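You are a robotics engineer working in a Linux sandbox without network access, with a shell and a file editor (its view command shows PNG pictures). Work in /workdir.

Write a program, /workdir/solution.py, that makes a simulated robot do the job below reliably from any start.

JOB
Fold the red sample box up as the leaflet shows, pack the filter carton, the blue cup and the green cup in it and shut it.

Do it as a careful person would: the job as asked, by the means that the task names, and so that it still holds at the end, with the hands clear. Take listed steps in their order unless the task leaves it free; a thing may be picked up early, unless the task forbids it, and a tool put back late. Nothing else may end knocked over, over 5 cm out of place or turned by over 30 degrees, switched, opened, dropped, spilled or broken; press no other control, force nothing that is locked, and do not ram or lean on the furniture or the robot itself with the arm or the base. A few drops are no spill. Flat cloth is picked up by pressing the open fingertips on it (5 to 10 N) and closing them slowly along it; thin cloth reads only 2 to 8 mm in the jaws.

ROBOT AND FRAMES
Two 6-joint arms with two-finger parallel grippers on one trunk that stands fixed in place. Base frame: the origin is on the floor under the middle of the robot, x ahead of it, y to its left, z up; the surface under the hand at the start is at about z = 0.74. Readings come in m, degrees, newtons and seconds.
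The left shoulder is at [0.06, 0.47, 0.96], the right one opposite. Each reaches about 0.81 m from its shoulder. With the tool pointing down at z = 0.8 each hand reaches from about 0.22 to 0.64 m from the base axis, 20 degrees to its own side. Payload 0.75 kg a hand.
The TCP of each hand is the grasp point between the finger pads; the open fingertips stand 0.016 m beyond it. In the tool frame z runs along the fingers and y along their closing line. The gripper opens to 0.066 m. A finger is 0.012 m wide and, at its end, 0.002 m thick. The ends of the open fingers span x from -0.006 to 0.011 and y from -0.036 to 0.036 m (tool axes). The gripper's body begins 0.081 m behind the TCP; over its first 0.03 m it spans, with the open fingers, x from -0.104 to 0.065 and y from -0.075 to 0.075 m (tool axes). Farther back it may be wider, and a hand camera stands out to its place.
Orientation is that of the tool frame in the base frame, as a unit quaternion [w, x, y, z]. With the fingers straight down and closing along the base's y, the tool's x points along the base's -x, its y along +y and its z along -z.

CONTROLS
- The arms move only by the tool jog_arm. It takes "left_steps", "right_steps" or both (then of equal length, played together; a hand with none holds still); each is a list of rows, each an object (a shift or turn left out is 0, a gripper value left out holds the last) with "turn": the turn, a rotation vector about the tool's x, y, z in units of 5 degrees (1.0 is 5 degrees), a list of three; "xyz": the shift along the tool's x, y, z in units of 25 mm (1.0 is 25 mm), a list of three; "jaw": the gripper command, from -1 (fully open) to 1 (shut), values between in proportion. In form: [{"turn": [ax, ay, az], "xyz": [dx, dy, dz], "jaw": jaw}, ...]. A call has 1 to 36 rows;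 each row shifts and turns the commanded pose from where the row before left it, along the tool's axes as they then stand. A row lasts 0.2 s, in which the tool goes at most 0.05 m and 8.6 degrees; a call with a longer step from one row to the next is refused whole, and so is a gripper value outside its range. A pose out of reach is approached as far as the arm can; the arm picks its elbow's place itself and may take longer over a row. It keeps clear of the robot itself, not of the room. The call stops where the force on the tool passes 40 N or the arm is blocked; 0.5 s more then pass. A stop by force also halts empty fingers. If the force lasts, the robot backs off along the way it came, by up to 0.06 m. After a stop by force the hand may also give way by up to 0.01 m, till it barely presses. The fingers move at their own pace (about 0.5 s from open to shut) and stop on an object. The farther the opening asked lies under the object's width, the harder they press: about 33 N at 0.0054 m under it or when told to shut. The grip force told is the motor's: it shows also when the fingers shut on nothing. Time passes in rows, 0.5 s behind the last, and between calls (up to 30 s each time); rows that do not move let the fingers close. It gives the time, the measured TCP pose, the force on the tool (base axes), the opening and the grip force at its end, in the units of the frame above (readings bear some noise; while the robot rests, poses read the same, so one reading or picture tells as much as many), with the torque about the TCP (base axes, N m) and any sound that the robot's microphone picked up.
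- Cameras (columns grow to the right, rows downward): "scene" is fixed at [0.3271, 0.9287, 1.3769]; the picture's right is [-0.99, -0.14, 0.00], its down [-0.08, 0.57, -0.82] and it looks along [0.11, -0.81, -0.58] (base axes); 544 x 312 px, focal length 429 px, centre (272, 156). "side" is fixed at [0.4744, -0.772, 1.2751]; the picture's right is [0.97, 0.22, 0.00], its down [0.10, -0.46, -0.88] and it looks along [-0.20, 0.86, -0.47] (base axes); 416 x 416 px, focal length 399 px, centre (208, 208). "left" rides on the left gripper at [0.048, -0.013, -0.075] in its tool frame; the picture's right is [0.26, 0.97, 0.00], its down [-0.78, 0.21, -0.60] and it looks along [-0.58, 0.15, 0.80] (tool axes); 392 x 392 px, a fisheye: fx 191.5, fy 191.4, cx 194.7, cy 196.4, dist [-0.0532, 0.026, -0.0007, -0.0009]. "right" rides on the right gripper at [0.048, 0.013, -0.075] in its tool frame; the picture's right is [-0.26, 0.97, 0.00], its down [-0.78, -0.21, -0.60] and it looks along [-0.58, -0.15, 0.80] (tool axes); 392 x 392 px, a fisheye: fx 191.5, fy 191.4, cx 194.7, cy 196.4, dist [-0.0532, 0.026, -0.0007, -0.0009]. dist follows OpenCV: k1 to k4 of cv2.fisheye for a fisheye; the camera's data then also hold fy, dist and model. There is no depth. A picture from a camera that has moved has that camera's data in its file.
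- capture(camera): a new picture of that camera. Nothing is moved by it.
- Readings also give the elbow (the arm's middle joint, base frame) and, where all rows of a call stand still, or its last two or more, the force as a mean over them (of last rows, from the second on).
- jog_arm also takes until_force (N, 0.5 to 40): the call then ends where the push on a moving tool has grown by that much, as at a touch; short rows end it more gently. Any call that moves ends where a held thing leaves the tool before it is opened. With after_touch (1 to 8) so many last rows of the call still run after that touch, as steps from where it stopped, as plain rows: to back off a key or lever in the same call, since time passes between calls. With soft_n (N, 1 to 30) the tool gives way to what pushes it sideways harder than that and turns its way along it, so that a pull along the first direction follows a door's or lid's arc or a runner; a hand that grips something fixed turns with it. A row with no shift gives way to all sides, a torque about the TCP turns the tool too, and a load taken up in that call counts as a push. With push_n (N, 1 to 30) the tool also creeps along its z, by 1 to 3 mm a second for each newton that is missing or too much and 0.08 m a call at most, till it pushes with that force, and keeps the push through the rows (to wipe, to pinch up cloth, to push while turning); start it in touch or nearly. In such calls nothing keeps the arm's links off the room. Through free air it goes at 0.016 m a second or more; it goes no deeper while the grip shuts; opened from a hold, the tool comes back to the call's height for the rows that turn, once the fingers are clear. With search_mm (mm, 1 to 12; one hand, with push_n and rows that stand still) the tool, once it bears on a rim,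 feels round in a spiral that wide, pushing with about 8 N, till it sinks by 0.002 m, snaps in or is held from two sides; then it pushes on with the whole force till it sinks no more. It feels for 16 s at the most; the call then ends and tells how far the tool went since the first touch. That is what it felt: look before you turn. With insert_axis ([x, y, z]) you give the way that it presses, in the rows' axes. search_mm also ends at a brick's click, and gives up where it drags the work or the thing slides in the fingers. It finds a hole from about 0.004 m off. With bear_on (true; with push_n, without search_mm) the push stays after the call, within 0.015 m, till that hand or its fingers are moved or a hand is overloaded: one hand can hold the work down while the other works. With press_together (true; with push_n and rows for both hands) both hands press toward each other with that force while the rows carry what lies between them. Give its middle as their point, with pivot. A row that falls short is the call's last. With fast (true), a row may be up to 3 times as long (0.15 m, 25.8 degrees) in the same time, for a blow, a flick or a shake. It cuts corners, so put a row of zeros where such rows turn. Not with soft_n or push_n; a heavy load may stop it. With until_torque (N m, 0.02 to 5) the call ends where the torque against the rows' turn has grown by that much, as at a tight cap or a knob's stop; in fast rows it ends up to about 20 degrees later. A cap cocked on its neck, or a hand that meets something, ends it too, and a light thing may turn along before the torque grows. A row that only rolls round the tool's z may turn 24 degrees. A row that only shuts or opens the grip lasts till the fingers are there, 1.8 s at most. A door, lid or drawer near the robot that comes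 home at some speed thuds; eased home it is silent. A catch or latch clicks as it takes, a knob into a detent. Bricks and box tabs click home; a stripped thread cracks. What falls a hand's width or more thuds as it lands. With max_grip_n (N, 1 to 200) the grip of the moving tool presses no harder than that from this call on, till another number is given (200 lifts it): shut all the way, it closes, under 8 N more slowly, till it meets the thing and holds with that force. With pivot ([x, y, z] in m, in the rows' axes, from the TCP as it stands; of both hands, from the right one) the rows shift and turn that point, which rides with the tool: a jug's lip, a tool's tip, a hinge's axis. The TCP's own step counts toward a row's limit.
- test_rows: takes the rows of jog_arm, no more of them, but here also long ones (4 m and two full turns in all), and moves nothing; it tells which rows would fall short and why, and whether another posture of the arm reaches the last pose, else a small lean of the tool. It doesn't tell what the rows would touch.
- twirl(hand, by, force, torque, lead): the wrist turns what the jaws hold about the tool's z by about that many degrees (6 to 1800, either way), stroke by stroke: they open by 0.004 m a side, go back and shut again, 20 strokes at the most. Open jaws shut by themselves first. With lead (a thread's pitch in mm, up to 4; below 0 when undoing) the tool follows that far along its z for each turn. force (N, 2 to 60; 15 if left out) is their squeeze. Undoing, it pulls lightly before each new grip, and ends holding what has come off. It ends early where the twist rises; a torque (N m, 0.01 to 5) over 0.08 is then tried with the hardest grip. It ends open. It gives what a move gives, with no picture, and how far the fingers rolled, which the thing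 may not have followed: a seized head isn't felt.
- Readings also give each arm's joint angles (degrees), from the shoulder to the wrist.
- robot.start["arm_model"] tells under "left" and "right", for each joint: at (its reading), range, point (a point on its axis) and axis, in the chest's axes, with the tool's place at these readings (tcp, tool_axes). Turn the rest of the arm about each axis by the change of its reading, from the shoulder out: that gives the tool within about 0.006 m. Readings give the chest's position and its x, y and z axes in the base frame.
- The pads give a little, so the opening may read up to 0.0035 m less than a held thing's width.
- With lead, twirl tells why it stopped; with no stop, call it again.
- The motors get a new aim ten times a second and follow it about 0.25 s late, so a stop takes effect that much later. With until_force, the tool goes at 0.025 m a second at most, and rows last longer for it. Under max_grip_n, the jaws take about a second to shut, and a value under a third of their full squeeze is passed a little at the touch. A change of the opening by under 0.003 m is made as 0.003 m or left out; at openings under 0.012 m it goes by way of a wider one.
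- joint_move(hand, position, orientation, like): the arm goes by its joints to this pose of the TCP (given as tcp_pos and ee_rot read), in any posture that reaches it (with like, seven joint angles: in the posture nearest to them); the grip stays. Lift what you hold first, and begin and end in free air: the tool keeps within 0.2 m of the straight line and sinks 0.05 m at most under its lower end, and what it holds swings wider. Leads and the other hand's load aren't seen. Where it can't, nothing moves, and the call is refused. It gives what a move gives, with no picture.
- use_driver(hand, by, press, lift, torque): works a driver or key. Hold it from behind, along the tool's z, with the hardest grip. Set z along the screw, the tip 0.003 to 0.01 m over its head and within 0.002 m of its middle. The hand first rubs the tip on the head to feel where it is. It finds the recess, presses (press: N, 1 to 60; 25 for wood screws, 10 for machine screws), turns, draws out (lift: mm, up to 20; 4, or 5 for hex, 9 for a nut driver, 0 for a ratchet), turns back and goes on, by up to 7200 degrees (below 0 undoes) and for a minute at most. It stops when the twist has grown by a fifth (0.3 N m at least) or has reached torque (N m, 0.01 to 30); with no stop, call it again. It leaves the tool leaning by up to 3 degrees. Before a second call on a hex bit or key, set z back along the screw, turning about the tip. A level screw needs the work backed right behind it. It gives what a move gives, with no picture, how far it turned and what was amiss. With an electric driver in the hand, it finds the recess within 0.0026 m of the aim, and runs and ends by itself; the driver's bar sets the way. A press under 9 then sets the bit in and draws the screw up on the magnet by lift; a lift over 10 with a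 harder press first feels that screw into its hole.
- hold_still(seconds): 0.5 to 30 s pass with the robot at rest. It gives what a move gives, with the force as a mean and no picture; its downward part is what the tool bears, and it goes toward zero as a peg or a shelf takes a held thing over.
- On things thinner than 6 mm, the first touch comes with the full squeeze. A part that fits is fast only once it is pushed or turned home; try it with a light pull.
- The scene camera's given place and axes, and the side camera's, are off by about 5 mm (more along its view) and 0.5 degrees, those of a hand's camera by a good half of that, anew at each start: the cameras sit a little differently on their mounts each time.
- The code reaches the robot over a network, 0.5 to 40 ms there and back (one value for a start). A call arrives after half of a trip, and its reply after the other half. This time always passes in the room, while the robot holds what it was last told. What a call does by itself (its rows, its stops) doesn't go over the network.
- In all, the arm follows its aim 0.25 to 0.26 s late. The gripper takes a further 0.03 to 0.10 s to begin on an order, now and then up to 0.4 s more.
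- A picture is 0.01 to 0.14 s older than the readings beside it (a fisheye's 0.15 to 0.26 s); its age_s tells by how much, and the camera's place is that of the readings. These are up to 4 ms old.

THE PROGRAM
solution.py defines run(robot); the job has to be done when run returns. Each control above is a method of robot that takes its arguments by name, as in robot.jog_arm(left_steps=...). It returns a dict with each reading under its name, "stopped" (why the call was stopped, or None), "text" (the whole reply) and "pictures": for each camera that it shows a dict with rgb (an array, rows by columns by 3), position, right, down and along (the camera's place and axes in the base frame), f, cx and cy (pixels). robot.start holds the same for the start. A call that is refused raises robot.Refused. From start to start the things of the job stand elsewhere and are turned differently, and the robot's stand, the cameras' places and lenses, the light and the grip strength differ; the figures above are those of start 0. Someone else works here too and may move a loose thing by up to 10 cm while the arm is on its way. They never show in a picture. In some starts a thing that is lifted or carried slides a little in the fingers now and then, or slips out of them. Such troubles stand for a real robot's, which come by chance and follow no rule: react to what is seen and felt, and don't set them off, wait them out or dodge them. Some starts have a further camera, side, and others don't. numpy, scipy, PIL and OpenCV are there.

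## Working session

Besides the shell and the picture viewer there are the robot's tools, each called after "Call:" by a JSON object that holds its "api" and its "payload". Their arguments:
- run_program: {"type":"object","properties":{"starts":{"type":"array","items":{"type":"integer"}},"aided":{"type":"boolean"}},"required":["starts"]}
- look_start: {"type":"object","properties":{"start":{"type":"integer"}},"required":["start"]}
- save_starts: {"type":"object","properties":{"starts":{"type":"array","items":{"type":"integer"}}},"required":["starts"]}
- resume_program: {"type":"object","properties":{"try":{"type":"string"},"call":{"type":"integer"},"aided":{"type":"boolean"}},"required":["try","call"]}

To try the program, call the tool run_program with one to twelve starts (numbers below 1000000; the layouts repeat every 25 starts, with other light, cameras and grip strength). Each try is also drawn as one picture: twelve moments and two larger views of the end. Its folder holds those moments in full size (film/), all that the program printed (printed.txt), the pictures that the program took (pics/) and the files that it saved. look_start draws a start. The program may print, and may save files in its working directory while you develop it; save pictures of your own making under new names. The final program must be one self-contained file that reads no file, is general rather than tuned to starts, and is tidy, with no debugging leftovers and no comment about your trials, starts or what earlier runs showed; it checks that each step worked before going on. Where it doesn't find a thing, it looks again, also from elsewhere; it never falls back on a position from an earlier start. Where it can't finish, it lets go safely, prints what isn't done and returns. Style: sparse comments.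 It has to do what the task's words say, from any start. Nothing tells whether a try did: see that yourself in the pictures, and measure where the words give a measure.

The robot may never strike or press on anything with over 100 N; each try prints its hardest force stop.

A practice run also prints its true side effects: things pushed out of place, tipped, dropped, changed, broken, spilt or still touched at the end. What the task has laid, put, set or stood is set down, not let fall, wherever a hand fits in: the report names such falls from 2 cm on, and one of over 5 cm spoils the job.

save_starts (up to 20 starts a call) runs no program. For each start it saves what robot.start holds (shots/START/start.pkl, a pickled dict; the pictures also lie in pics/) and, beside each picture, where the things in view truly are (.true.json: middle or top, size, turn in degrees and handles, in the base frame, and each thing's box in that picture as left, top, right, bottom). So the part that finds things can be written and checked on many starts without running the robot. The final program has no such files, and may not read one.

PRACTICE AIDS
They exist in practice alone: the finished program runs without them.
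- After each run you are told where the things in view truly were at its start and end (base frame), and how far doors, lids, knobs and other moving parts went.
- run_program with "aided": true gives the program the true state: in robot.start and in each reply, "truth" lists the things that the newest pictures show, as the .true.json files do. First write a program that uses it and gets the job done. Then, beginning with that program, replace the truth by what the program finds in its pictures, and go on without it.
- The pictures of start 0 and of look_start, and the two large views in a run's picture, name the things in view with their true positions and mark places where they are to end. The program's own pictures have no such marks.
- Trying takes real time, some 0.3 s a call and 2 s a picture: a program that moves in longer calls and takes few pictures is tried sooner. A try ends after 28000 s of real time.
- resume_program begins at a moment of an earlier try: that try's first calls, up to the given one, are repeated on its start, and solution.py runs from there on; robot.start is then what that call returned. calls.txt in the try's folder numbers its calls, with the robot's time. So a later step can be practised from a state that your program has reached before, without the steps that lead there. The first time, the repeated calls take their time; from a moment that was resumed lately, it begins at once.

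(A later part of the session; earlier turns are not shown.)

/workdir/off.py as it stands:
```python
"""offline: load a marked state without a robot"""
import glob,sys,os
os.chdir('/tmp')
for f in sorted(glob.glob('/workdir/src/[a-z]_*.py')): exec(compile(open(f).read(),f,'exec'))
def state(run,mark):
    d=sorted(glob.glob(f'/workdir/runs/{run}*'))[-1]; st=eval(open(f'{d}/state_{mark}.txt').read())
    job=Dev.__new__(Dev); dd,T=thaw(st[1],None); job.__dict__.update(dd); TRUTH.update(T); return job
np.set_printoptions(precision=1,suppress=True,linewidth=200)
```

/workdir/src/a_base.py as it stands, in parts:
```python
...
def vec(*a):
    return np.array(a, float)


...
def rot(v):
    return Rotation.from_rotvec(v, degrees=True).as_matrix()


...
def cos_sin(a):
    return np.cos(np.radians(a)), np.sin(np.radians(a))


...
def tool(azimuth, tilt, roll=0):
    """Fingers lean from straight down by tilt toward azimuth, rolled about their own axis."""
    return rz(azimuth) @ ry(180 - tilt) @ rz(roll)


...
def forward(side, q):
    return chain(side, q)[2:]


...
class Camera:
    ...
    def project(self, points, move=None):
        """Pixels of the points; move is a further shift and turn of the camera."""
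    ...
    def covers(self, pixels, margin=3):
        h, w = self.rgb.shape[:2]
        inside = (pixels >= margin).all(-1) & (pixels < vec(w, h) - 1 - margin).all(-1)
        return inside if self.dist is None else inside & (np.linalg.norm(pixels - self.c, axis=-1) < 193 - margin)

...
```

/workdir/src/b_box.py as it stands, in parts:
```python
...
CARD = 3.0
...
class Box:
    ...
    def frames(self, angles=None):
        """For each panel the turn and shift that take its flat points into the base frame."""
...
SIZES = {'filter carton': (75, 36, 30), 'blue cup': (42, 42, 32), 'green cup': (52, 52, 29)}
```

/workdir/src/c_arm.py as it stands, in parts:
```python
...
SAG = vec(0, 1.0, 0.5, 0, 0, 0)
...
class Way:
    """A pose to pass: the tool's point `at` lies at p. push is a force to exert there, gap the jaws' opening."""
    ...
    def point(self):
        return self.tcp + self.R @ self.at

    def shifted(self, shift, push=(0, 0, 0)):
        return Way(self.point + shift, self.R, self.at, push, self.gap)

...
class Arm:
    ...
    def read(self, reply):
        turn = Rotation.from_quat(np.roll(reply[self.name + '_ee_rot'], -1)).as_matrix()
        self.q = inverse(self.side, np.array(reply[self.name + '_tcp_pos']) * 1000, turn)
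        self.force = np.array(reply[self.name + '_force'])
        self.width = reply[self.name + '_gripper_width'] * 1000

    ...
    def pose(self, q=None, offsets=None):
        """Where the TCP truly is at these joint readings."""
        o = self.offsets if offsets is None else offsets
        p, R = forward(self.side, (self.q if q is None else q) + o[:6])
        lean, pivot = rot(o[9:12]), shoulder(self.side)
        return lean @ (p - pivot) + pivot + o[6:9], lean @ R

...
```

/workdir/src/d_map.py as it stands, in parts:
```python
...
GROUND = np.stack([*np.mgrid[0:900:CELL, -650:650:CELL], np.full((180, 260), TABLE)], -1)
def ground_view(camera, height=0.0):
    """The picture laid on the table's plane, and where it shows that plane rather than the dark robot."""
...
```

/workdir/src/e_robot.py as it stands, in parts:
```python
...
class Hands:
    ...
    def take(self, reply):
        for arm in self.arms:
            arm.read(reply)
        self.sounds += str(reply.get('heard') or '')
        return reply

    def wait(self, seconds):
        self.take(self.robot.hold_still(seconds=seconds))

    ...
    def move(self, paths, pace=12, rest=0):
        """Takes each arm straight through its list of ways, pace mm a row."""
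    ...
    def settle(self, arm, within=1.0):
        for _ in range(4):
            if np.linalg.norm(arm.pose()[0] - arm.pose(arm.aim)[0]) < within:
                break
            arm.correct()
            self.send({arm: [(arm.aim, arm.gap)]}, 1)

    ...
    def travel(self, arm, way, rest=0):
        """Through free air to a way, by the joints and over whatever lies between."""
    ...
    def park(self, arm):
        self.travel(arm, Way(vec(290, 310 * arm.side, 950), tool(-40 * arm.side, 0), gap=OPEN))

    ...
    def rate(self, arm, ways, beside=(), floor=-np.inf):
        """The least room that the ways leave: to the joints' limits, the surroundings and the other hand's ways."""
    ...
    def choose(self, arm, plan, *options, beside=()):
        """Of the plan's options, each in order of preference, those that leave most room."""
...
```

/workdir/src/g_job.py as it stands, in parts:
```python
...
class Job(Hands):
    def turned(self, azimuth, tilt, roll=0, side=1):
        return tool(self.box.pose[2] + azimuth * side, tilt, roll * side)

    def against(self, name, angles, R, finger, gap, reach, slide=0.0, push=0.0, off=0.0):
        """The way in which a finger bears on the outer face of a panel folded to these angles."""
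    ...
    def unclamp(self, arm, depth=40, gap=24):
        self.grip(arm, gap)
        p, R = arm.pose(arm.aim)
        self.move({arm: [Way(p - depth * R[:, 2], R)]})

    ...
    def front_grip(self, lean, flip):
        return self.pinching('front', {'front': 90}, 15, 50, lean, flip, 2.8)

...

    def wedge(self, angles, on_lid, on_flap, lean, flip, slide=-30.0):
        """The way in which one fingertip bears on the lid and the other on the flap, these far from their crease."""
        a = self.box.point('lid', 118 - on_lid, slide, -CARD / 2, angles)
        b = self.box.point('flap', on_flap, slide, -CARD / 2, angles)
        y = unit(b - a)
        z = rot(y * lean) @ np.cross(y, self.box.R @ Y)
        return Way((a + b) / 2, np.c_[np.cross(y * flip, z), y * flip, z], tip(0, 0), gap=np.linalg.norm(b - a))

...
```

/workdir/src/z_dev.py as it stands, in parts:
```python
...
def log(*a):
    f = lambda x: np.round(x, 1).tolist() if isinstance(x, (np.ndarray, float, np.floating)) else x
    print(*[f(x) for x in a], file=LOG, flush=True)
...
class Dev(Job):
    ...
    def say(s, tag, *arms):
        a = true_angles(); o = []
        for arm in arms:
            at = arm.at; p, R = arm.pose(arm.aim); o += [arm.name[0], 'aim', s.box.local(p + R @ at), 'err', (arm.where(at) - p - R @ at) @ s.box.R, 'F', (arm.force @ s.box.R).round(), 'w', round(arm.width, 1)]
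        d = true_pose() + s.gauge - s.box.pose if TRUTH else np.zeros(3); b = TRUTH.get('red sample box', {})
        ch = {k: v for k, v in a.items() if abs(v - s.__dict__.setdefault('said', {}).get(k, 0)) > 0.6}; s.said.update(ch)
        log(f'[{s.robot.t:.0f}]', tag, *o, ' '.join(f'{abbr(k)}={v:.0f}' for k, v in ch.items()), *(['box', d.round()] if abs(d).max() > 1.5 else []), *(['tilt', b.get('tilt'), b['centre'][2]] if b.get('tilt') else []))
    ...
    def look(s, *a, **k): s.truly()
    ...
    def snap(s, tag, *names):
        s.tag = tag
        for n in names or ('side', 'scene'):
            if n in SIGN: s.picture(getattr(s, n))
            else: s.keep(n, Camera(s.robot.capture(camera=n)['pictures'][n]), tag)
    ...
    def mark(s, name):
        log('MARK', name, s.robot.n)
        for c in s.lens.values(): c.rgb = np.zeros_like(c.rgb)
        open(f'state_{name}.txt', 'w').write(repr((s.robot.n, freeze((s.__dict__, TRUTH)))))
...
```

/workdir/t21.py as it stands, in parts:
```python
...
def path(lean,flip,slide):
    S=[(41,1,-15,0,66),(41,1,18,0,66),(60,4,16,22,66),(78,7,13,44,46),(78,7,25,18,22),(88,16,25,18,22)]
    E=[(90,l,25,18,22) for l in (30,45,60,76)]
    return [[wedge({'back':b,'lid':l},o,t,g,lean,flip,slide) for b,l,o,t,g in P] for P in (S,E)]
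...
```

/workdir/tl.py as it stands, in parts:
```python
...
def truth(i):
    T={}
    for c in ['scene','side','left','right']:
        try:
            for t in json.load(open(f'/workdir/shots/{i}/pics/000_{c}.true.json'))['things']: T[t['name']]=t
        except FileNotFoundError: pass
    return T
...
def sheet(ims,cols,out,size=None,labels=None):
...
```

```bash
cd /workdir && python3 - <<'EOF'
import re
s=open('src/g_job.py').read()
i=s.index('    def wedge(')
s=s[:i]+'''    def wedge(self, back, lid, reach, turn, gap, lean):
        """The way in which one fingertip bears on the lid while the jaws, turned off its plane, span the flap's crease."""
        angles = {'back': back, 'lid': lid}
        outward, _, inward = self.box.frames(angles)['lid'][0].T
        c, s = cos_sin(turn)
        y = inward * c + outward * s
        z = rot(y * lean) @ (inward * s - outward * c)
        return Way(self.box.point('lid', reach, -30, -CARD / 2, angles), np.c_[np.cross(y, z), y, z],
                   vec(4.5, -gap / 2, 16.2), gap=float(gap))
'''
open('src/g_job.py','w').write(s)
EOF
cat > x7.py <<'EOF'
class Test(Dev):
    def slide(s, arm, grip, pose):
        start, ways = s.box.pose.copy(), []
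        for t in np.linspace(0, 1, 6)[1:]:
            s.box.pose = start + (vec(*pose) - start) * t; ways.append(grip())
        s.move({arm: ways}, 8); s.settle(arm); s.say('slid', arm); s.look()
    def test(s, stage):
        L, R = s.arms; box = s.box; s.look(); s.stand = np.full(GROUND.shape[:2], 500.)
        grip = lambda: s.front_grip(0, 1); lean = -15
        if stage == 'flap':
            s.park(R); s.slide(L, grip, (380, -70, -35)); s.move({L: [grip().shifted(0, -5*Z)]})
            b, l = box.angles['back'], box.angles['lid']
            w = s.wedge(b, l, 100, 0, 66, lean); out = box.frames()['lid'][0][:, 2] * -8
            ways = [w.shifted(out - 45 * w.R[:, 2]), w.shifted(out), w] + [s.wedge(*a, lean) for a in ((60, 4, 102, 22, 66), (78, 7, 105, 44, 60))]
            log(s.rate(R, ways)); s.travel(R, ways[0]); s.say('near', R)
            for w in ways[1:]: s.move({R: [w]}, 6); s.say('push', R)
            s.snap('up', 'side', 'right')
            for a in ((105, 44, 44), (102, 38, 39), (99, 31, 34), (96, 24, 28), (93, 18, 22), (93, 18, 18)):
                s.move({R: [s.wedge(78, 7, *a, lean)]}, 4, 2); s.say('fold', R)
            s.snap('wedge', 'side', 'right'); s.mark('wedge'); stage = 'wedge'
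        if stage == 'wedge':
            s.move({R: [s.wedge(88, 16, 93, 18, 18, lean)]}, 6); s.say('carry', R)
            s.unclamp(L, 55); s.say('let go', R); s.park(L); s.say('parked', R)
            for l in (25, 35, 45, 55, 65, 75): s.move({R: [s.wedge(90, l, 93, 18, 18, lean)]}, 6); s.say('carry', R)
            s.snap('down', 'side', 'right'); s.mark('down')
EOF
./mk x7.py 055 flap
```

```text
runs/055_start2 MARK flap 360
```

Call:
{"api": "resume_program", "payload": {"try": "055_start2", "call": 360, "aided": true}}

```text
start 2: the program ran to its end; ended at 751 s after 37 calls; force stops 0; side effects: sample box lid is still touched; sample box flap is still touched; picture: runs/056_start2/film.png
truly, at the start (base frame, m): red sample box middle [0.388, -0.023, 0.741], turned -85.0 degrees; filter carton middle [0.5, 0.246, 0.755], turned 0.0 degrees; red sample box inside top [0.39, -0.023, 0.743], turned -85.0 degrees; blue cup middle [0.348, -0.228, 0.756], turned -110.0 degrees; green cup middle [0.498, -0.216, 0.754], turned 70.0 degrees; red sample box right side middle [0.399, -0.139, 0.741], turned to 0.0 degrees (shut 90.0, open 0.0); red sample box left side middle [0.378, 0.093, 0.741], turned to 0.0 degrees (shut 90.0, open 0.0); red sample box right back ear middle [0.486, -0.131, 0.741], turned to 0.0 degrees (shut 90.0, open 0.0); red sample box left front ear middle [0.289, 0.085, 0.741], turned to -0.0 degrees (shut 90.0, open 0.0); red sample box right front ear middle [0.309, -0.146, 0.741], turned to -0.0 degrees (shut 90.0, open 0.0); red sample box front wall middle [0.3, -0.031, 0.741], turned to -0.0 degrees (shut 90.0, open 0.0); red sample box left back ear middle [0.466, 0.1, 0.741], turned to 0.0 degrees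 (shut 90.0, open 0.0); red sample box wall top middle [0.272, -0.033, 0.741], turned to -0.0 degrees (shut 90.0, open 0.0); red sample box right lid wing middle [0.572, -0.112, 0.741], turned to 0.0 degrees (shut 90.0, open 0.0); red sample box inner wall middle [0.245, -0.035, 0.741], turned to -0.0 degrees (shut 90.0, open 0.0); red sample box back wall middle [0.477, -0.015, 0.741], turned to -0.0 degrees (shut 90.0, open 0.0)
truly, at the end (base frame, m): red sample box middle [0.384, -0.064, 0.741], turned -126.0 degrees; filter carton middle [0.5, 0.246, 0.755], turned 0.0 degrees; red sample box inside top [0.385, -0.065, 0.743], turned -126.0 degrees; blue cup middle [0.328, -0.451, 0.756], turned -134.0 degrees; green cup middle [0.417, -0.451, 0.754], turned 42.0 degrees; red sample box lid flap middle [0.351, -0.039, 0.812], turned to 127.8 degrees (shut 90.0, open 0.0); red sample box wall top middle [0.334, -0.028, 0.791], turned to 80.6 degrees (shut 90.0, open 0.0); red sample box right front ear middle [0.297, -0.078, 0.767], turned to 89.6 degrees (shut 90.0, open 0.0); red sample box inner wall middle [0.337, -0.03, 0.767], turned to 98.5 degrees (shut 90.0, open 0.0); red sample box lid middle [0.39, -0.069, 0.811], turned to 69.3 degrees (shut 90.0, open 0.0); red sample box front wall middle [0.332, -0.026, 0.766], turned to 89.5 degrees (shut 90.0, open 0.0); red sample box right lid wing middle [0.331, -0.134, 0.795], turned to 87.0 degrees (shut 90.0, open 0.0); red sample box right side middle [0.329, -0.138, 0.766], turned to 88.8 degrees (shut 90.0, open 0.0); red sample box left front ear middle [0.372, 0.023, 0.767], turned to 89.6 degrees (shut 90.0, open 0.0); red sample box right back ear middle [0.394, -0.152, 0.767], turned to 90.0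 degrees (shut 90.0, open 0.0); red sample box left lid wing middle [0.435, 0.008, 0.795], turned to 87.0 degrees (shut 90.0, open 0.0)
truly, parts that move: red sample box right side turns from 90 (shut) to 0 (open) degrees: 0 at the start, 0 to 88.8 on the way, 88.8 at the end; red sample box left side turns from 90 (shut) to 0 (open) degrees: 0 at the start, 0 to 88.8 on the way, 88.8 at the end; red sample box right back ear turns from 90 (shut) to 0 (open) degrees: 0 at the start, 0 to 90 on the way, 90 at the end; red sample box left front ear turns from 90 (shut) to 0 (open) degrees: -0 at the start, -0 to 89.8 on the way, 89.6 at the end; red sample box right front ear turns from 90 (shut) to 0 (open) degrees: -0 at the start, -0 to 89.6 on the way, 89.6 at the end; red sample box front wall turns from 90 (shut) to 0 (open) degrees: -0 at the start, -0 to 90.3 on the way, 89.5 at the end; red sample box left back ear turns from 90 (shut) to 0 (open) degrees: 0 at the start, 0 to 90 on the way, 90 at the end; red sample box wall top turns from 90 (shut) to 0 (open) degrees: -0 at the start, -0 to 81 on the way, 80.6 at the end
```

```bash
cd /workdir && ./L; python3 show.py side,right -c 3 -p 20 0 70 170
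```

```text
[704] slid l aim [-61.3, 45.5, 32.7] err [0.4, 0.4, -0.7] F [22.0, -9.0, -7.0] w 8.3 
20.7
[709] near r aim [207.1, -41.5, 155.9] err [11.2, -3.3, -11.0] F [3.0, 1.0, 5.0] w 65.5 
[711] push r aim [183.2, -30.0, 91.5] err [5.0, 0.3, -9.4] F [16.0, 19.0, -7.0] w 65.5 
[712] push r aim [177.9, -30.0, 97.5] err [6.0, 1.3, -8.9] F [16.0, 19.0, -6.0] w 65.5 
[714] push r aim [134.6, -30.0, 135.0] err [10.6, -1.5, -5.2] F [13.0, 18.0, -4.0] w 65.9 beL=87 lid=2 back=56
[717] push r aim [84.8, -30.0, 153.9] err [14.4, -2.6, -0.6] F [11.0, 15.0, -5.0] w 59.0 beL=88 lid=4 back=74
[718] fold r aim [84.8, -30.0, 153.9] err [12.2, -0.8, 1.7] F [-8.0, -12.0, 0.0] w 43.9 back=74 feR=90
[720] fold r aim [84.6, -30.0, 150.9] err [13.3, -3.3, 1.8] F [9.0, 14.0, -3.0] w 38.2 flap=78 lid=6 back=73 box [-2.0, 1.0, 0.0]
[722] fold r aim [84.3, -30.0, 147.9] err [14.1, -1.8, 3.7] F [9.0, 12.0, -2.0] w 34.2 flap=89 lid=7 tilt 1 0.7
[723] fold r aim [84.0, -30.0, 144.9] err [15.2, -1.0, 7.1] F [9.0, 14.0, 1.0] w 28.1 flap=102 box [0.0, 2.0, 0.0] tilt 1 0.7
[725] fold r aim [83.8, -30.0, 141.9] err [15.9, -0.5, 8.3] F [7.0, 12.0, 2.0] w 20.5 flap=122 beR=88 box [0.0, 2.0, 0.0] tilt 1 0.7
STOP stopped in row 3 (right hand): the held thing left the tool; the commanded pose is now the measured one
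STOP stopped in row 1 (right hand): the held thing left the tool; the commanded pose is now the measured one
[729] fold r aim [83.8, -30.0, 141.9] err [1.2, 1.3, 11.5] F [-4.0, -14.0, 2.0] w 18.4 flap=125 back=78 box [0.0, 3.0, 1.0]
MARK wedge 382
STOP stopped in row 3 (right hand): the held thing left the tool; the commanded pose is now the measured one
[732] carry r aim [44.7, -30.0, 141.1] err [0.3, 1.9, 10.2] F [4.0, 14.0, 1.0] w 18.4 flap=131 beL=90 lid=12 back=90 beR=90 box [2.0, 3.0, 1.0] tilt 1 0.7
STOP stopped in row 2 (right hand): the held thing left the tool; the commanded pose is now the measured one
[736] let go r aim [44.7, -30.0, 141.1] err [-1.0, 3.2, 11.5] F [-1.0, -11.0, 2.0] w 18.4 inner=98 lid=9 box [0.0, 7.0, 0.0]
[742] parked r aim [44.7, -30.0, 141.1] err [-1.0, 3.5, 11.5] F [-1.0, -8.0, 2.0] w 18.4  box [0.0, 7.0, 0.0]
[743] carry r aim [26.1, -30.0, 135.4] err [-4.2, 2.5, 12.8] F [-1.0, 9.0, 3.0] w 18.4 flap=130 lid=20 box [-3.0, 8.0, -1.0]
STOP stopped in row 3 (right hand): the held thing left the tool; the commanded pose is now the measured one
[745] carry r aim [11.9, -30.0, 127.5] err [-5.5, 5.3, 13.6] F [0.0, 2.0, 6.0] w 18.4 flap=129 lid=29 box [-1.0, 10.0, -1.0]
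[747] carry r aim [-0.7, -30.0, 117.3] err [-6.8, 5.3, 14.3] F [3.0, -11.0, 3.0] w 18.4 lid=39 box [-1.0, 10.0, -1.0]
[748] carry r aim [-11.3, -30.0, 105.1] err [-8.3, 6.3, 13.5] F [3.0, -8.0, 5.0] w 18.4 flap=128 lid=49 wL=86 box [0.0, 10.0, -1.0]
[749] carry r aim [-19.7, -30.0, 91.2] err [-9.0, 6.2, 12.8] F [5.0, -11.0, 4.0] w 18.4 wR=87 lid=60 wL=87 box [2.0, 8.0, -1.0]
[751] carry r aim [-25.4, -30.0, 76.0] err [-8.7, 6.3, 12.3] F [4.0, -10.0, 5.0] w 18.4 flap=128 lid=69 box [4.0, 6.0, -1.0]
MARK down 397
END 397 750.7 real 38
```

View /workdir/v/a.png

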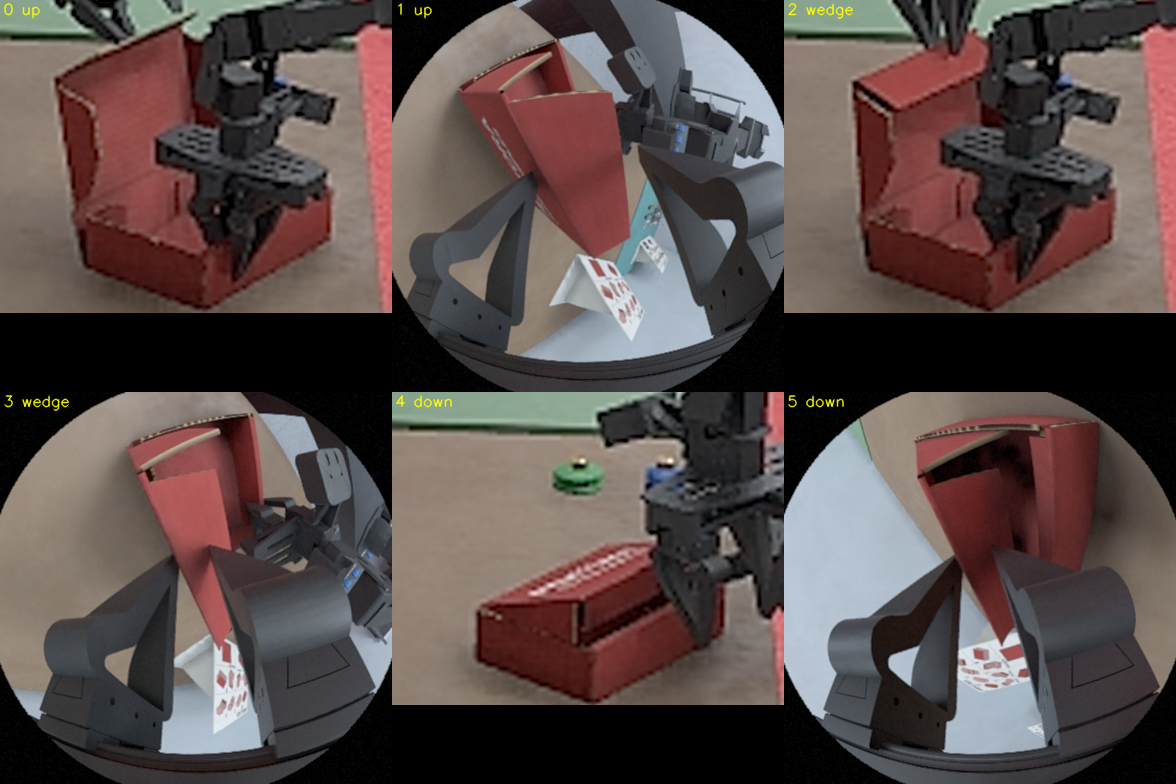

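```bash
cd /workdir && cat >> x7.py <<'EOF'
            stage = 'down'
        if stage == 'down':
            R.middle = SAG.copy(); s.move({R: [s.wedge(90, 76, 93, 18, 18, lean)]}, 6); s.settle(R); s.say('low', R); s.look()
            def press(lid, push=0, off=0, az=-90, tilt=30, roll=0): return s.against('lid', {'back': 90, 'lid': lid}, s.turned(az, tilt, roll), 0, 0.0, 70, 55, push, off)
            p, Rr = R.pose()
            o = s.choose(L, lambda *a: [press(75, 0, 0, *a), press(90, 0, 0, *a)], (-90, -110, -70, -130), (30, 40, 20), (0, 90, -90), beside=[Way(p, Rr, gap=18)]); log(o, s.room)
            l = box.angles['lid']
            s.travel(L, press(l, 0, 25, *o)); s.move({L: [press(l, 0, 0, *o)]}, 5); s.move({L: [press(l, 4, 0, *o)]}); s.say('on', L, R)
            s.grip(R, 26); s.say('open', L, R)
            s.move({R: [Way(p - 20 * Rr[:, 2], Rr)]}, 5); s.say('back', L, R); s.snap('back', 'side')
            s.move({R: [Way(p - 50 * Rr[:, 2], Rr)]}, 5); s.say('out', L, R); s.snap('out', 'side', 'right'); s.mark('out')
            for l in (80, 85, 90): s.move({L: [press(l, 6, 0, *o)]}, 3); s.say('press', L)
            s.move({L: [press(90, 15, 0, *o)]}, 3); s.say('press', L); s.snap('pressed', 'side', 'right'); s.mark('pressed')
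            s.move({L: [press(90, 0, 0, *o), press(90, 0, 40, *o)]}, 3); s.say('off', L); s.snap('off', 'side', 'right')
            s.wait(20); s.say('later'); s.snap('later', 'side')
EOF
./mk x7.py 056 down
```

```text
runs/056_start2 MARK down 397
```

Call:
{"api": "resume_program", "payload": {"try": "056_start2", "call": 397, "aided": true}}

```text
start 2: the program ran to its end; ended at 793 s after 23 calls; force stops 0; side effects: none; picture: runs/057_start2/film.png
truly, at the start (base frame, m): red sample box middle [0.388, -0.023, 0.741], turned -85.0 degrees; filter carton middle [0.5, 0.246, 0.755], turned 0.0 degrees; red sample box inside top [0.39, -0.023, 0.743], turned -85.0 degrees; blue cup middle [0.348, -0.228, 0.756], turned -110.0 degrees; green cup middle [0.498, -0.216, 0.754], turned 70.0 degrees; red sample box right side middle [0.399, -0.139, 0.741], turned to 0.0 degrees (shut 90.0, open 0.0); red sample box left side middle [0.378, 0.093, 0.741], turned to 0.0 degrees (shut 90.0, open 0.0); red sample box right back ear middle [0.486, -0.131, 0.741], turned to 0.0 degrees (shut 90.0, open 0.0); red sample box left front ear middle [0.289, 0.085, 0.741], turned to -0.0 degrees (shut 90.0, open 0.0); red sample box right front ear middle [0.309, -0.146, 0.741], turned to -0.0 degrees (shut 90.0, open 0.0); red sample box front wall middle [0.3, -0.031, 0.741], turned to -0.0 degrees (shut 90.0, open 0.0); red sample box left back ear middle [0.466, 0.1, 0.741], turned to 0.0 degrees (shut 90.0, open 0.0); red sample box wall top middle [0.272, -0.033, 0.741], turned to -0.0 degrees (shut 90.0, open 0.0); red sample box right lid wing middle [0.572, -0.112, 0.741], turned to 0.0 degrees (shut 90.0, open 0.0); red sample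 box inner wall middle [0.245, -0.035, 0.741], turned to -0.0 degrees (shut 90.0, open 0.0); red sample box back wall middle [0.477, -0.015, 0.741], turned to -0.0 degrees (shut 90.0, open 0.0)
truly, at the end (base frame, m): red sample box middle [0.394, -0.069, 0.741], turned -124.0 degrees; filter carton middle [0.5, 0.246, 0.755], turned 0.0 degrees; red sample box inside top [0.396, -0.07, 0.743], turned -124.0 degrees; blue cup middle [0.328, -0.451, 0.756], turned -134.0 degrees; red sample box wall top middle [0.344, -0.035, 0.791], turned to 81.2 degrees (shut 90.0, open 0.0); red sample box lid middle [0.399, -0.072, 0.787], turned to 94.2 degrees (shut 90.0, open 0.0); red sample box left lid wing middle [0.447, 0.001, 0.769], turned to 87.9 degrees (shut 90.0, open 0.0); red sample box left side middle [0.446, 0.007, 0.766], turned to 89.6 degrees (shut 90.0, open 0.0); red sample box front wall middle [0.341, -0.033, 0.766], turned to 89.5 degrees (shut 90.0, open 0.0); red sample box inner wall middle [0.347, -0.037, 0.767], turned to 97.9 degrees (shut 90.0, open 0.0); red sample box left front ear middle [0.379, 0.017, 0.766], turned to 89.6 degrees (shut 90.0, open 0.0); red sample box left back ear middle [0.481, -0.05, 0.766], turned to 89.5 degrees (shut 90.0, open 0.0); red sample box back wall middle [0.448, -0.105, 0.766], turned to 89.0 degrees (shut 90.0, open 0.0); red sample box right lid wing middle [0.348, -0.144, 0.769], turned to 87.9 degrees (shut 90.0, open 0.0); red sample box right side middle [0.343, -0.145, 0.766], turned to 89.6 degrees (shut 90.0, open 0.0)
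truly, parts that move: red sample box right side turns from 90 (shut) to 0 (open) degrees: 0 at the start, 0 to 89.6 on the way, 89.6 at the end; red sample box left side turns from 90 (shut) to 0 (open) degrees: 0 at the start, 0 to 89.6 on the way, 89.6 at the end; red sample box right back ear turns from 90 (shut) to 0 (open) degrees: 0 at the start, 0 to 90 on the way, 90 at the end; red sample box left front ear turns from 90 (shut) to 0 (open) degrees: -0 at the start, -0 to 89.6 on the way, 89.6 at the end; red sample box right front ear turns from 90 (shut) to 0 (open) degrees: -0 at the start, -0 to 89.6 on the way, 89.6 at the end; red sample box front wall turns from 90 (shut) to 0 (open) degrees: -0 at the start, -0 to 90 on the way, 89.5 at the end; red sample box left back ear turns from 90 (shut) to 0 (open) degrees: 0 at the start, 0 to 90.3 on the way, 89.5 at the end; red sample box wall top turns from 90 (shut) to 0 (open) degrees: -0 at the start, -0 to 81.2 on the way, 81.2 at the end
```

```bash
cd /workdir && ./L; python3 show.py side,right -c 4 -s 330 -p 0 0 50 150
```

```text
[754] low r aim [-44.9, -29.8, 75.7] err [0.9, 0.4, 0.1] F [-3.0, 2.0, 4.0] w 18.7 flap=123 lid=77 box [11.0, -6.0, -1.0]
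[-70, 40, 0] 20.0
[759] on l aim [-3.1, 55.0, 71.3] err [-1.5, -2.9, -1.9] F [-1.0, 0.0, 7.0] w 0.0 r aim [-56.8, -32.5, 75.7] err [1.3, -0.0, -2.0] F [-1.0, 2.0, 2.0] w 18.4 lid=79
[760] open l aim [-3.1, 55.0, 71.3] err [-1.1, -2.9, -2.3] F [0.0, 0.0, 7.0] w 0.0 r aim [-56.8, -32.5, 75.7] err [1.9, -0.0, -1.0] F [4.0, -8.0, 6.0] w 25.9 flap=117 lid=79
[762] back l aim [-3.1, 55.0, 71.3] err [-2.2, -3.1, -4.8] F [5.0, -0.0, 6.0] w 0.0 r aim [-72.2, -37.5, 86.0] err [4.3, 1.0, -2.1] F [1.0, 1.0, -7.0] w 26.6 flap=94 lid=83 wR=87 wL=87 back=88 box [0.0, 0.0, 3.0]
[764] out l aim [-3.1, 55.0, 71.3] err [-2.5, -3.1, -5.2] F [4.0, -0.0, 6.0] w 0.0 r aim [-96.7, -45.8, 101.3] err [2.9, 0.6, -1.2] F [0.0, 1.0, -8.0] w 26.6  box [0.0, 0.0, 3.0]
MARK out 409
[764] press l aim [-4.0, 55.0, 68.1] err [-3.1, -3.1, -6.9] F [1.0, -0.0, 6.0] w 0.0 flap=92 lid=87 back=89 box [0.0, 0.0, 3.0]
[766] press l aim [-5.3, 55.0, 61.9] err [-2.4, -3.5, -5.9] F [4.0, 1.0, 6.0] w 0.0 flap=90 lid=91 box [0.0, 0.0, 3.0]
[767] press l aim [-6.0, 55.0, 55.5] err [-1.7, -3.1, -3.6] F [2.0, 0.0, 8.0] w 0.0 flap=86 lid=94 back=90 sL=90 box [0.0, 0.0, 3.0]
[768] press l aim [-6.0, 55.0, 55.5] err [-1.1, -3.0, -3.9] F [-1.0, 1.0, 16.0] w 0.0 flap=86 lid=94 back=89 box [0.0, 0.0, 3.0]
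MARK pressed 415
[772] off l aim [-6.0, 55.0, 95.5] err [-1.3, -2.3, -3.8] F [2.0, 0.0, -7.0] w 0.0  box [-1.0, 1.0, 3.0]
[793] later  box [-1.0, 1.0, 3.0]
END 420 792.6 real 21
```

View /workdir/v/a.png

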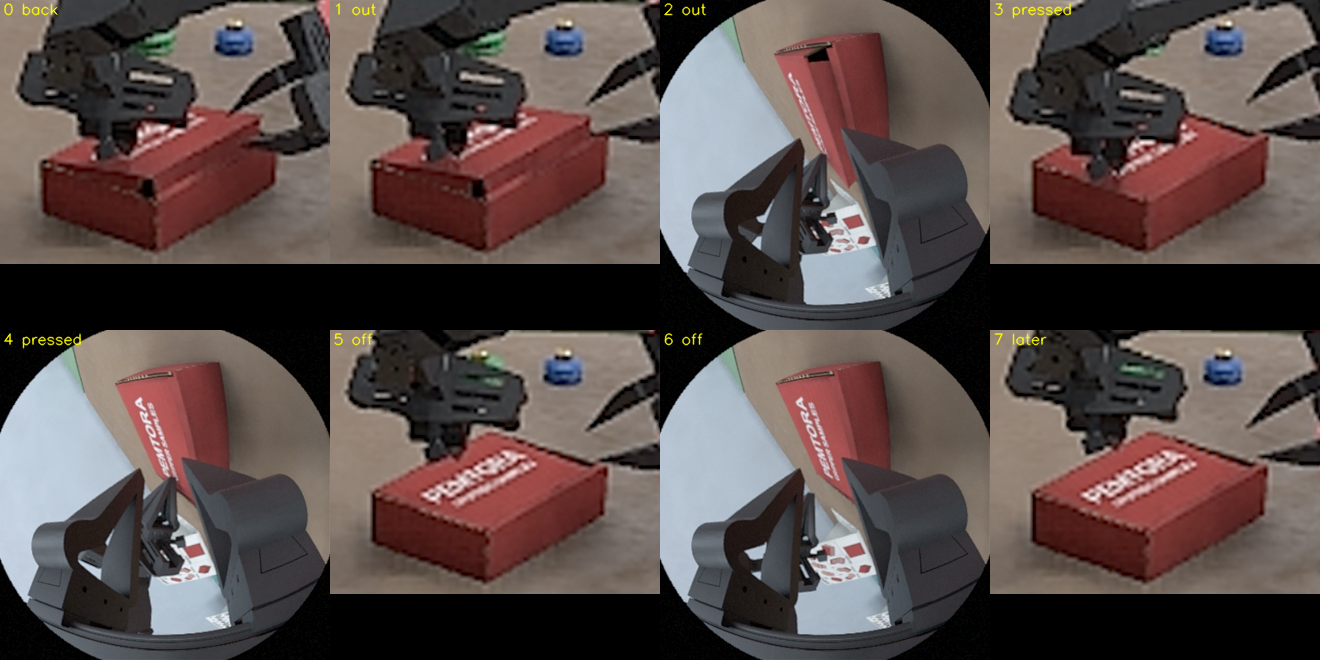

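```bash
cd /workdir
cp x7.py old/x7_z.py; cat tl.py; cat > t22.py <<'EOF'
from off import *
import sys; sys.path.insert(0,'/workdir')
from tl import *
ims=[]
for i in range(20):
    st=start(i); T=truth(i); cams={k:Camera(p) for k,p in st['pictures'].items()}
    c=cams['side'] if 'side' in cams else cams['scene']
    rgb,shown,_=ground_view(c); rgb=rgb*c.covers(c.project(GROUND))[...,None]
    im=cv2.resize(np.ascontiguousarray(rgb[::-1,::-1]).astype(np.uint8),None,fx=1.25,fy=1.25)
    px=lambda x,y:(int((650-y)/4),int((900-x)/4))
    for x in range(200,900,200): cv2.line(im,px(x,650),px(x,-650),(0,255,255),1)
    for y in range(-400,600,200): cv2.line(im,px(0,y),px(900,y),(0,255,255),1)
    ims.append(im)
    print(i,'side' in cams,[(n[:5],np.round(np.array(T[n]['centre'][:2])*1000).astype(int).tolist(),round(T[n]['yaw']+90*(n[0]=='r'))) for n in ('red sample box',*SIZES) if n in T])
sheet(ims,5,'/workdir/v/a.png',size=(325,225),labels=[str(i) for i in range(20)])
EOF
python3 t22.py
```

```text
import json,pickle,numpy as np
def truth(i):
    T={}
    for c in ['scene','side','left','right']:
        try:
            for t in json.load(open(f'/workdir/shots/{i}/pics/000_{c}.true.json'))['things']: T[t['name']]=t
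        except FileNotFoundError: pass
    return T
def start(i): return pickle.load(open(f'/workdir/shots/{i}/start.pkl','rb'))
import cv2,glob,os
def lastrun(k=1): return sorted(glob.glob('/workdir/runs/*'))[-k]
def rec(d=None): return pickle.load(open((d or lastrun())+'/rec.pkl','rb'))
def sheet(ims,cols,out,size=None,labels=None):
    if size: 
        o=[]
        for i in ims:
            f=min(size[0]/i.shape[1],size[1]/i.shape[0]); j=cv2.resize(i,None,fx=f,fy=f,interpolation=cv2.INTER_CUBIC if f>1 else cv2.INTER_AREA)
            c=np.zeros((size[1],size[0],3),np.uint8); c[:j.shape[0],:j.shape[1]]=j[:size[1],:size[0]]; o.append(c)
        ims=o
    ims=[np.ascontiguousarray(i) for i in ims]
    if labels:
        for i,l in zip(ims,labels): cv2.putText(i,str(l),(3,14),0,0.5,(255,255,0),1,cv2.LINE_AA)
    while len(ims)%cols: ims.append(np.zeros_like(ims[0]))
    cv2.imwrite(out,np.vstack([np.hstack(ims[i:i+cols]) for i in range(0,len(ims),cols)])[:,:,::-1])
def proj(P,X):
    X=np.asarray(X,float); Rc=np.array([P['right'],P['down'],P['along']]); c=(X-np.array(P['position']))@Rc.T
    if P.get('model')=='fisheye':
        r=np.hypot(c[...,0],c[...,1])+1e-12; th=np.arctan2(r,c[...,2]); k=P['dist']; d=th*(1+k[0]*th**2+k[1]*th**4+k[2]*th**6+k[3]*th**8)
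        return np.stack([P['cx']+P['f']*d*c[...,0]/r,P['cy']+P['fy']*d*c[...,1]/r],-1)
    return np.stack([P['cx']+P['f']*c[...,0]/c[...,2],P['cy']+P['f']*c[...,1]/c[...,2]],-1)
0 True [('red s', [307, 32], -1), ('filte', [534, 264], 71), ('blue ', [424, -156], 70), ('green', [298, -230], -121)]
1 True [('red s', [368, -151], 32), ('filte', [369, 102], -177), ('blue ', [602, -297], -9), ('green', [466, -361], -52)]
2 True [('red s', [388, -23], 5), ('filte', [500, 246], 0), ('blue ', [348, -228], -110), ('green', [498, -216], 70)]
3 True [('red s', [283, -197], 8), ('filte', [348, 90], 166), ('blue ', [477, -387], -154), ('green', [372, -392], -140)]
4 True [('red s', [345, -85], 13), ('filte', [541, 202], -64), ('blue ', [375, -293], 169), ('green', [551, -228], 117)]
5 True [('red s', [314, -82], -3), ('filte', [392, 245], -46), ('blue ', [278, -294], 40), ('green', [506, -280], 159)]
6 True [('red s', [328, -9], 6), ('filte', [422, 200], 144), ('blue ', [359, -197], 110), ('green', [500, -237], 164)]
7 True [('red s', [358, -106], -8), ('filte', [352, 176], -148), ('blue ', [311, -347], -165), ('green', [459, -377], 50)]
8 True [('red s', [328, -89], -5), ('filte', [333, 151], -65), ('blue ', [324, -280], 107), ('green', [378, -363], -174)]
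9 True [('red s', [351, -117], 5), ('filte', [356, 235], 58), ('blue ', [556, -301], -119), ('green', [346, -327], -68)]
10 True [('red s', [333, -99], -13), ('filte', [437, 104], -87), ('blue ', [299, -312], -31), ('green', [478, -443], -33)]
11 True [('red s', [350, -18], -4), ('filte', [524, 239], -31), ('blue ', [420, -370], -25), ('green', [538, -252], 62)]
12 True [('red s', [273, -142], 17), ('filte', [328, 147], -89), ('blue ', [498, -306], -31), ('green', [382, -339], 172)]
13 True [('red s', [293, -46], -3), ('filte', [366, 231], -150), ('blue ', [408, -249], -79), ('green', [336, -307], 94)]
14 True [('red s', [312, 16], 30), ('filte', [391, 333], -8), ('blue ', [534, -142], 27), ('green', [400, -311], 168)]
15 True [('red s', [324, -195], 2), ('filte', [332, 134], 5), ('blue ', [357, -458], 68), ('green', [274, -422], -115)]
16 True [('red s', [330, -122], 9), ('filte', [444, 82], -11), ('blue ', [310, -314], 90), ('green', [435, -364], 155)]
17 True [('red s', [287, -14], -37), ('filte', [304, 258], 11), ('blue ', [313, -257], 82), ('green', [386, -293], -172)]
18 True [('red s', [366, -175], -3), ('filte', [568, 49], 95), ('blue ', [299, -400], 51), ('green', [560, -389], -72)]
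19 True [('red s', [318, -126], 5), ('filte', [310, 127], 139), ('blue ', [265, -326], -129), ('green', [383, -316], -175)]
```

View /workdir/v/a.png

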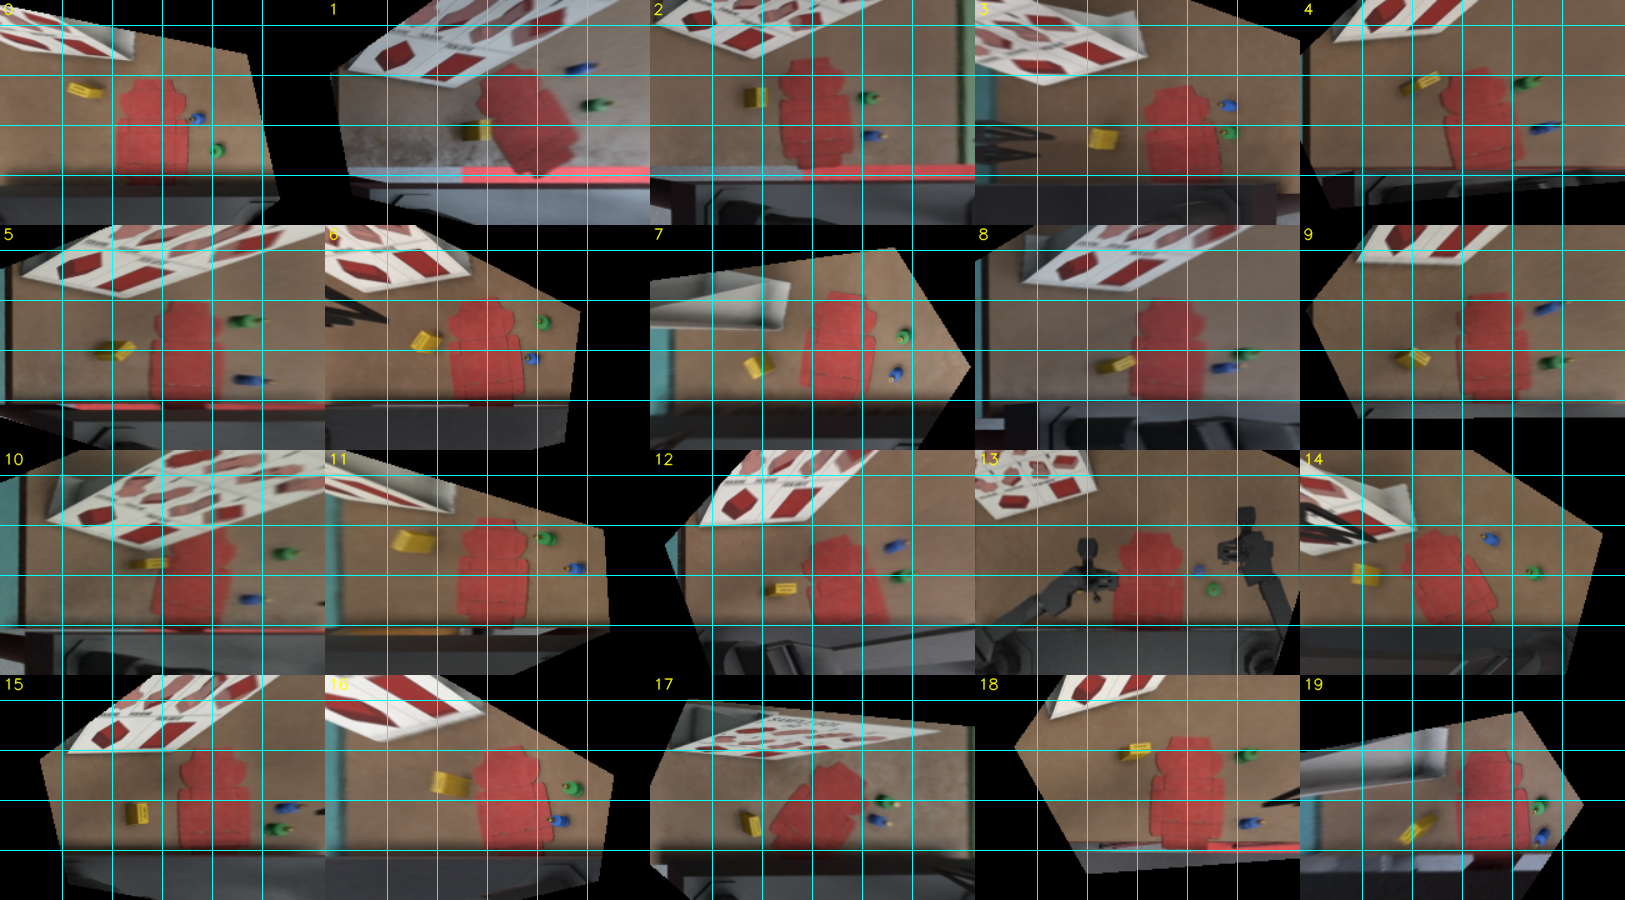

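```bash
cd /workdir && cat > x1.py <<'EOF'
class Test(Dev):
    def test(s, stage):
        L, R = s.arms
        def e(t): log(t, (R.pose()[0] - R.pose(R.aim)[0]), R.q, list(s.robot.last.keys()) if t=='a' else ''); log(s.robot.last['text'][:420].replace('\n',' | '))
        s.travel(R, Way(vec(420, -350, 900), tool(0, 0)), 2); e('a')
        s.move({R: [Way(vec(420, -350, 900), tool(180, 75))]}, 10, 2); e('b'); log(R.aim)
        s.move({R: [Way(vec(420, -350, 900), tool(0, 0))]}, 10, 2); e('c')
        p, Rr = forward(R.side, R.q)
        s.take(s.robot.joint_move(hand='right', position=(p / 1000).tolist(), orientation=np.roll(Rotation.from_matrix(Rr).as_quat(), 1).tolist())); e('d')
EOF
./mk x1.py 017 cal
```

```text
runs/017_start2 MARK cal 29
```

Call:
{"api": "resume_program", "payload": {"try": "017_start2", "call": 29}}

```text
start 2: the program ran to its end; ended at 81 s after 6 calls; force stops 0; side effects: none; picture: runs/058_start2/film.png
truly, at the start (base frame, m): red sample box middle [0.388, -0.023, 0.741], turned -85.0 degrees; filter carton middle [0.5, 0.246, 0.755], turned 0.0 degrees; red sample box inside top [0.39, -0.023, 0.743], turned -85.0 degrees; blue cup middle [0.348, -0.228, 0.756], turned -110.0 degrees; green cup middle [0.498, -0.216, 0.754], turned 70.0 degrees; red sample box right side middle [0.399, -0.139, 0.741], turned to 0.0 degrees (shut 90.0, open 0.0); red sample box left side middle [0.378, 0.093, 0.741], turned to 0.0 degrees (shut 90.0, open 0.0); red sample box right back ear middle [0.486, -0.131, 0.741], turned to 0.0 degrees (shut 90.0, open 0.0); red sample box left front ear middle [0.289, 0.085, 0.741], turned to -0.0 degrees (shut 90.0, open 0.0); red sample box right front ear middle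 [0.309, -0.146, 0.741], turned to -0.0 degrees (shut 90.0, open 0.0); red sample box front wall middle [0.3, -0.031, 0.741], turned to -0.0 degrees (shut 90.0, open 0.0); red sample box left back ear middle [0.466, 0.1, 0.741], turned to 0.0 degrees (shut 90.0, open 0.0); red sample box wall top middle [0.272, -0.033, 0.741], turned to -0.0 degrees (shut 90.0, open 0.0); red sample box right lid wing middle [0.572, -0.112, 0.741], turned to 0.0 degrees (shut 90.0, open 0.0); red sample box inner wall middle [0.245, -0.035, 0.741], turned to -0.0 degrees (shut 90.0, open 0.0); red sample box back wall middle [0.477, -0.015, 0.741], turned to -0.0 degrees (shut 90.0, open 0.0)
truly, at the end (base frame, m): red sample box middle [0.388, -0.023, 0.741], turned -85.0 degrees; filter carton middle [0.5, 0.246, 0.755], turned 0.0 degrees; red sample box inside top [0.39, -0.023, 0.743], turned -85.0 degrees; blue cup middle [0.348, -0.228, 0.756], turned -110.0 degrees; green cup middle [0.498, -0.216, 0.754], turned 70.0 degrees; red sample box right side middle [0.399, -0.139, 0.741], turned to 0.0 degrees (shut 90.0, open 0.0); red sample box right front ear middle [0.309, -0.146, 0.741], turned to -0.0 degrees (shut 90.0, open 0.0); red sample box right back ear middle [0.486, -0.131, 0.741], turned to 0.0 degrees (shut 90.0, open 0.0); red sample box left front ear middle [0.289, 0.085, 0.741], turned to -0.0 degrees (shut 90.0, open 0.0); red sample box left side middle [0.378, 0.093, 0.741], turned to 0.0 degrees (shut 90.0, open 0.0); red sample box right lid wing middle [0.572, -0.112, 0.741], turned to 0.0 degrees (shut 90.0, open 0.0); red sample box left back ear middle [0.466, 0.1, 0.741], turned to 0.0 degrees (shut 90.0, open 0.0); red sample box front wall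 middle [0.3, -0.031, 0.741], turned to -0.0 degrees (shut 90.0, open 0.0); red sample box back wall middle [0.477, -0.015, 0.741], turned to -0.0 degrees (shut 90.0, open 0.0); red sample box wall top middle [0.272, -0.033, 0.741], turned to -0.0 degrees (shut 90.0, open 0.0); red sample box inner wall middle [0.245, -0.035, 0.741], turned to -0.0 degrees (shut 90.0, open 0.0)
truly, parts that move: red sample box right side turns from 90 (shut) to 0 (open) degrees: 0 at the start, 0 to 0 on the way, 0 at the end; red sample box left side turns from 90 (shut) to 0 (open) degrees: 0 at the start, 0 to 0 on the way, 0 at the end; red sample box right back ear turns from 90 (shut) to 0 (open) degrees: 0 at the start, 0 to 0 on the way, 0 at the end; red sample box left front ear turns from 90 (shut) to 0 (open) degrees: -0 at the start, -0 to -0 on the way, -0 at the end; red sample box right front ear turns from 90 (shut) to 0 (open) degrees: -0 at the start, -0 to -0 on the way, -0 at the end; red sample box front wall turns from 90 (shut) to 0 (open) degrees: -0 at the start, -0 to -0 on the way, -0 at the end; red sample box left back ear turns from 90 (shut) to 0 (open) degrees: 0 at the start, 0 to 0 on the way, 0 at the end; red sample box wall top turns from 90 (shut) to 0 (open) degrees: -0 at the start, -0 to -0 on the way, -0 at the end
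```

```bash
cd /workdir && W=460 ./L
```

```text
a [0.2, -1.2, -2.4] [19.7, 11.6, 107.4, -3.6, 61.4, 22.1] ['stopped', 'text', 'time_s', 'left_tcp_pos', 'left_ee_rot', 'left_force', 'left_mean force', 'left_moment', 'left_gripper_width', 'left_gripper_force', 'left_joint angles', 'left_elbow', 'right_tcp_pos', 'right_ee_rot', 'right_force', 'right_mean force', 'right_moment', 'right_gripper_width', 'right_gripper_force', 'right_joint angles', 'right_elbow', "right joints allow a turn about the tool's z o
time_s: 64.2 | left_tcp_pos: [0.2885, 0.3119, 0.9475] | left_ee_rot: [-0.002, 0.343, 0.939, 0.0] | left_force: [-1.1, -0.1, 1.0] | left_mean force: [-0.63, 0.33, 0.89] | left_moment: [0.0, -0.01, 0.02] | left_gripper_width: 0.0659 | left_gripper_force: 0.1 | left_joint angles: [34.6, -10.6, 0.0, 123.9, 0.1, 67.0, -5.6] | left_elbow: [0.0629, 0.4678, 1.266] | right_tcp_pos: [0.4216, -0.3525, 0.8968] | right_ee_rot: [0.006, 0.006, 1.0, -0.0
b [-0.8, 0.6, -4.4] [6.8, 50.9, 67.2, 28.4, 125.3, -123.2] 
time_s: 71.6 | left_tcp_pos: [0.2885, 0.312, 0.9474] | left_ee_rot: [-0.003, 0.342, 0.94, 0.0] | left_force: [-0.7, -0.7, -0.4] | left_mean force: [-0.86, 0.1, 0.46] | left_moment: [0.03, -0.01, 0.0] | left_gripper_width: 0.0659 | left_gripper_force: 0.1 | left_joint angles: [34.6, -10.6, 0.0, 123.9, 0.1, 67.0, -5.6] | left_elbow: [0.0629, 0.4678, 1.266] | right_tcp_pos: [0.4144, -0.3498, 0.889] | right_ee_rot: [0.06, 0.754, -0.335, -0.56
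[13.7, 58.9, 53.4, 15.2, 140.8, -157.7]
c [-8.4, -2.5, -7.4] [28.6, 19.4, 99.8, -20.3, 76.7, 65.9] 
time_s: 80.3 | left_tcp_pos: [0.2885, 0.312, 0.9473] | left_ee_rot: [-0.003, 0.342, 0.94, 0.0] | left_force: [-0.6, 0.0, -0.5] | left_mean force: [-0.55, -0.17, 0.61] | left_moment: [0.0, 0.02, 0.02] | left_gripper_width: 0.0659 | left_gripper_force: 0.0 | left_joint angles: [34.6, -10.6, 0.0, 123.9, 0.1, 67.0, -5.6] | left_elbow: [0.0629, 0.4678, 1.266] | right_tcp_pos: [0.4164, -0.3527, 0.895] | right_ee_rot: [0.028, 0.251, 0.944, -0.21
d [-8.8, -2.9, -9.0] [28.6, 19.6, 99.9, -20.4, 76.6, 65.9] 
time_s: 81.0 | left_tcp_pos: [0.2885, 0.312, 0.9473] | left_ee_rot: [-0.003, 0.342, 0.94, 0.0] | left_force: [-0.7, 0.1, -0.4] | left_moment: [0.0, 0.01, 0.01] | left_gripper_width: 0.0659 | left_gripper_force: 0.0 | left_joint angles: [34.6, -10.6, 0.0, 123.9, 0.1, 67.0, -5.6] | left_elbow: [0.0629, 0.4678, 1.266] | right_tcp_pos: [0.4161, -0.3531, 0.8933] | right_ee_rot: [0.027, 0.251, 0.944, -0.213] | right_force: [1.4, 0.8, 4.1] | right
END 35 81.0 real 5
```

```bash
cd /workdir && cat > x1.py <<'EOF'
class Test(Dev):
    def test(s, stage):
        L, R = s.arms
        def e(t): log(t, list(s.robot.last.keys())[20:]); log([l for l in s.robot.last['text'].split('\n') if not re.match('(left|right)_|chest', l)])
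        s.travel(R, Way(vec(420, -350, 900), tool(0, 0)), 2); e('a')
        s.move({R: [Way(vec(420, -350, 900), tool(180, 75))]}, 10, 2); e('b')
EOF
./mk x1.py 017 cal
```

```text
runs/017_start2 MARK cal 29
```

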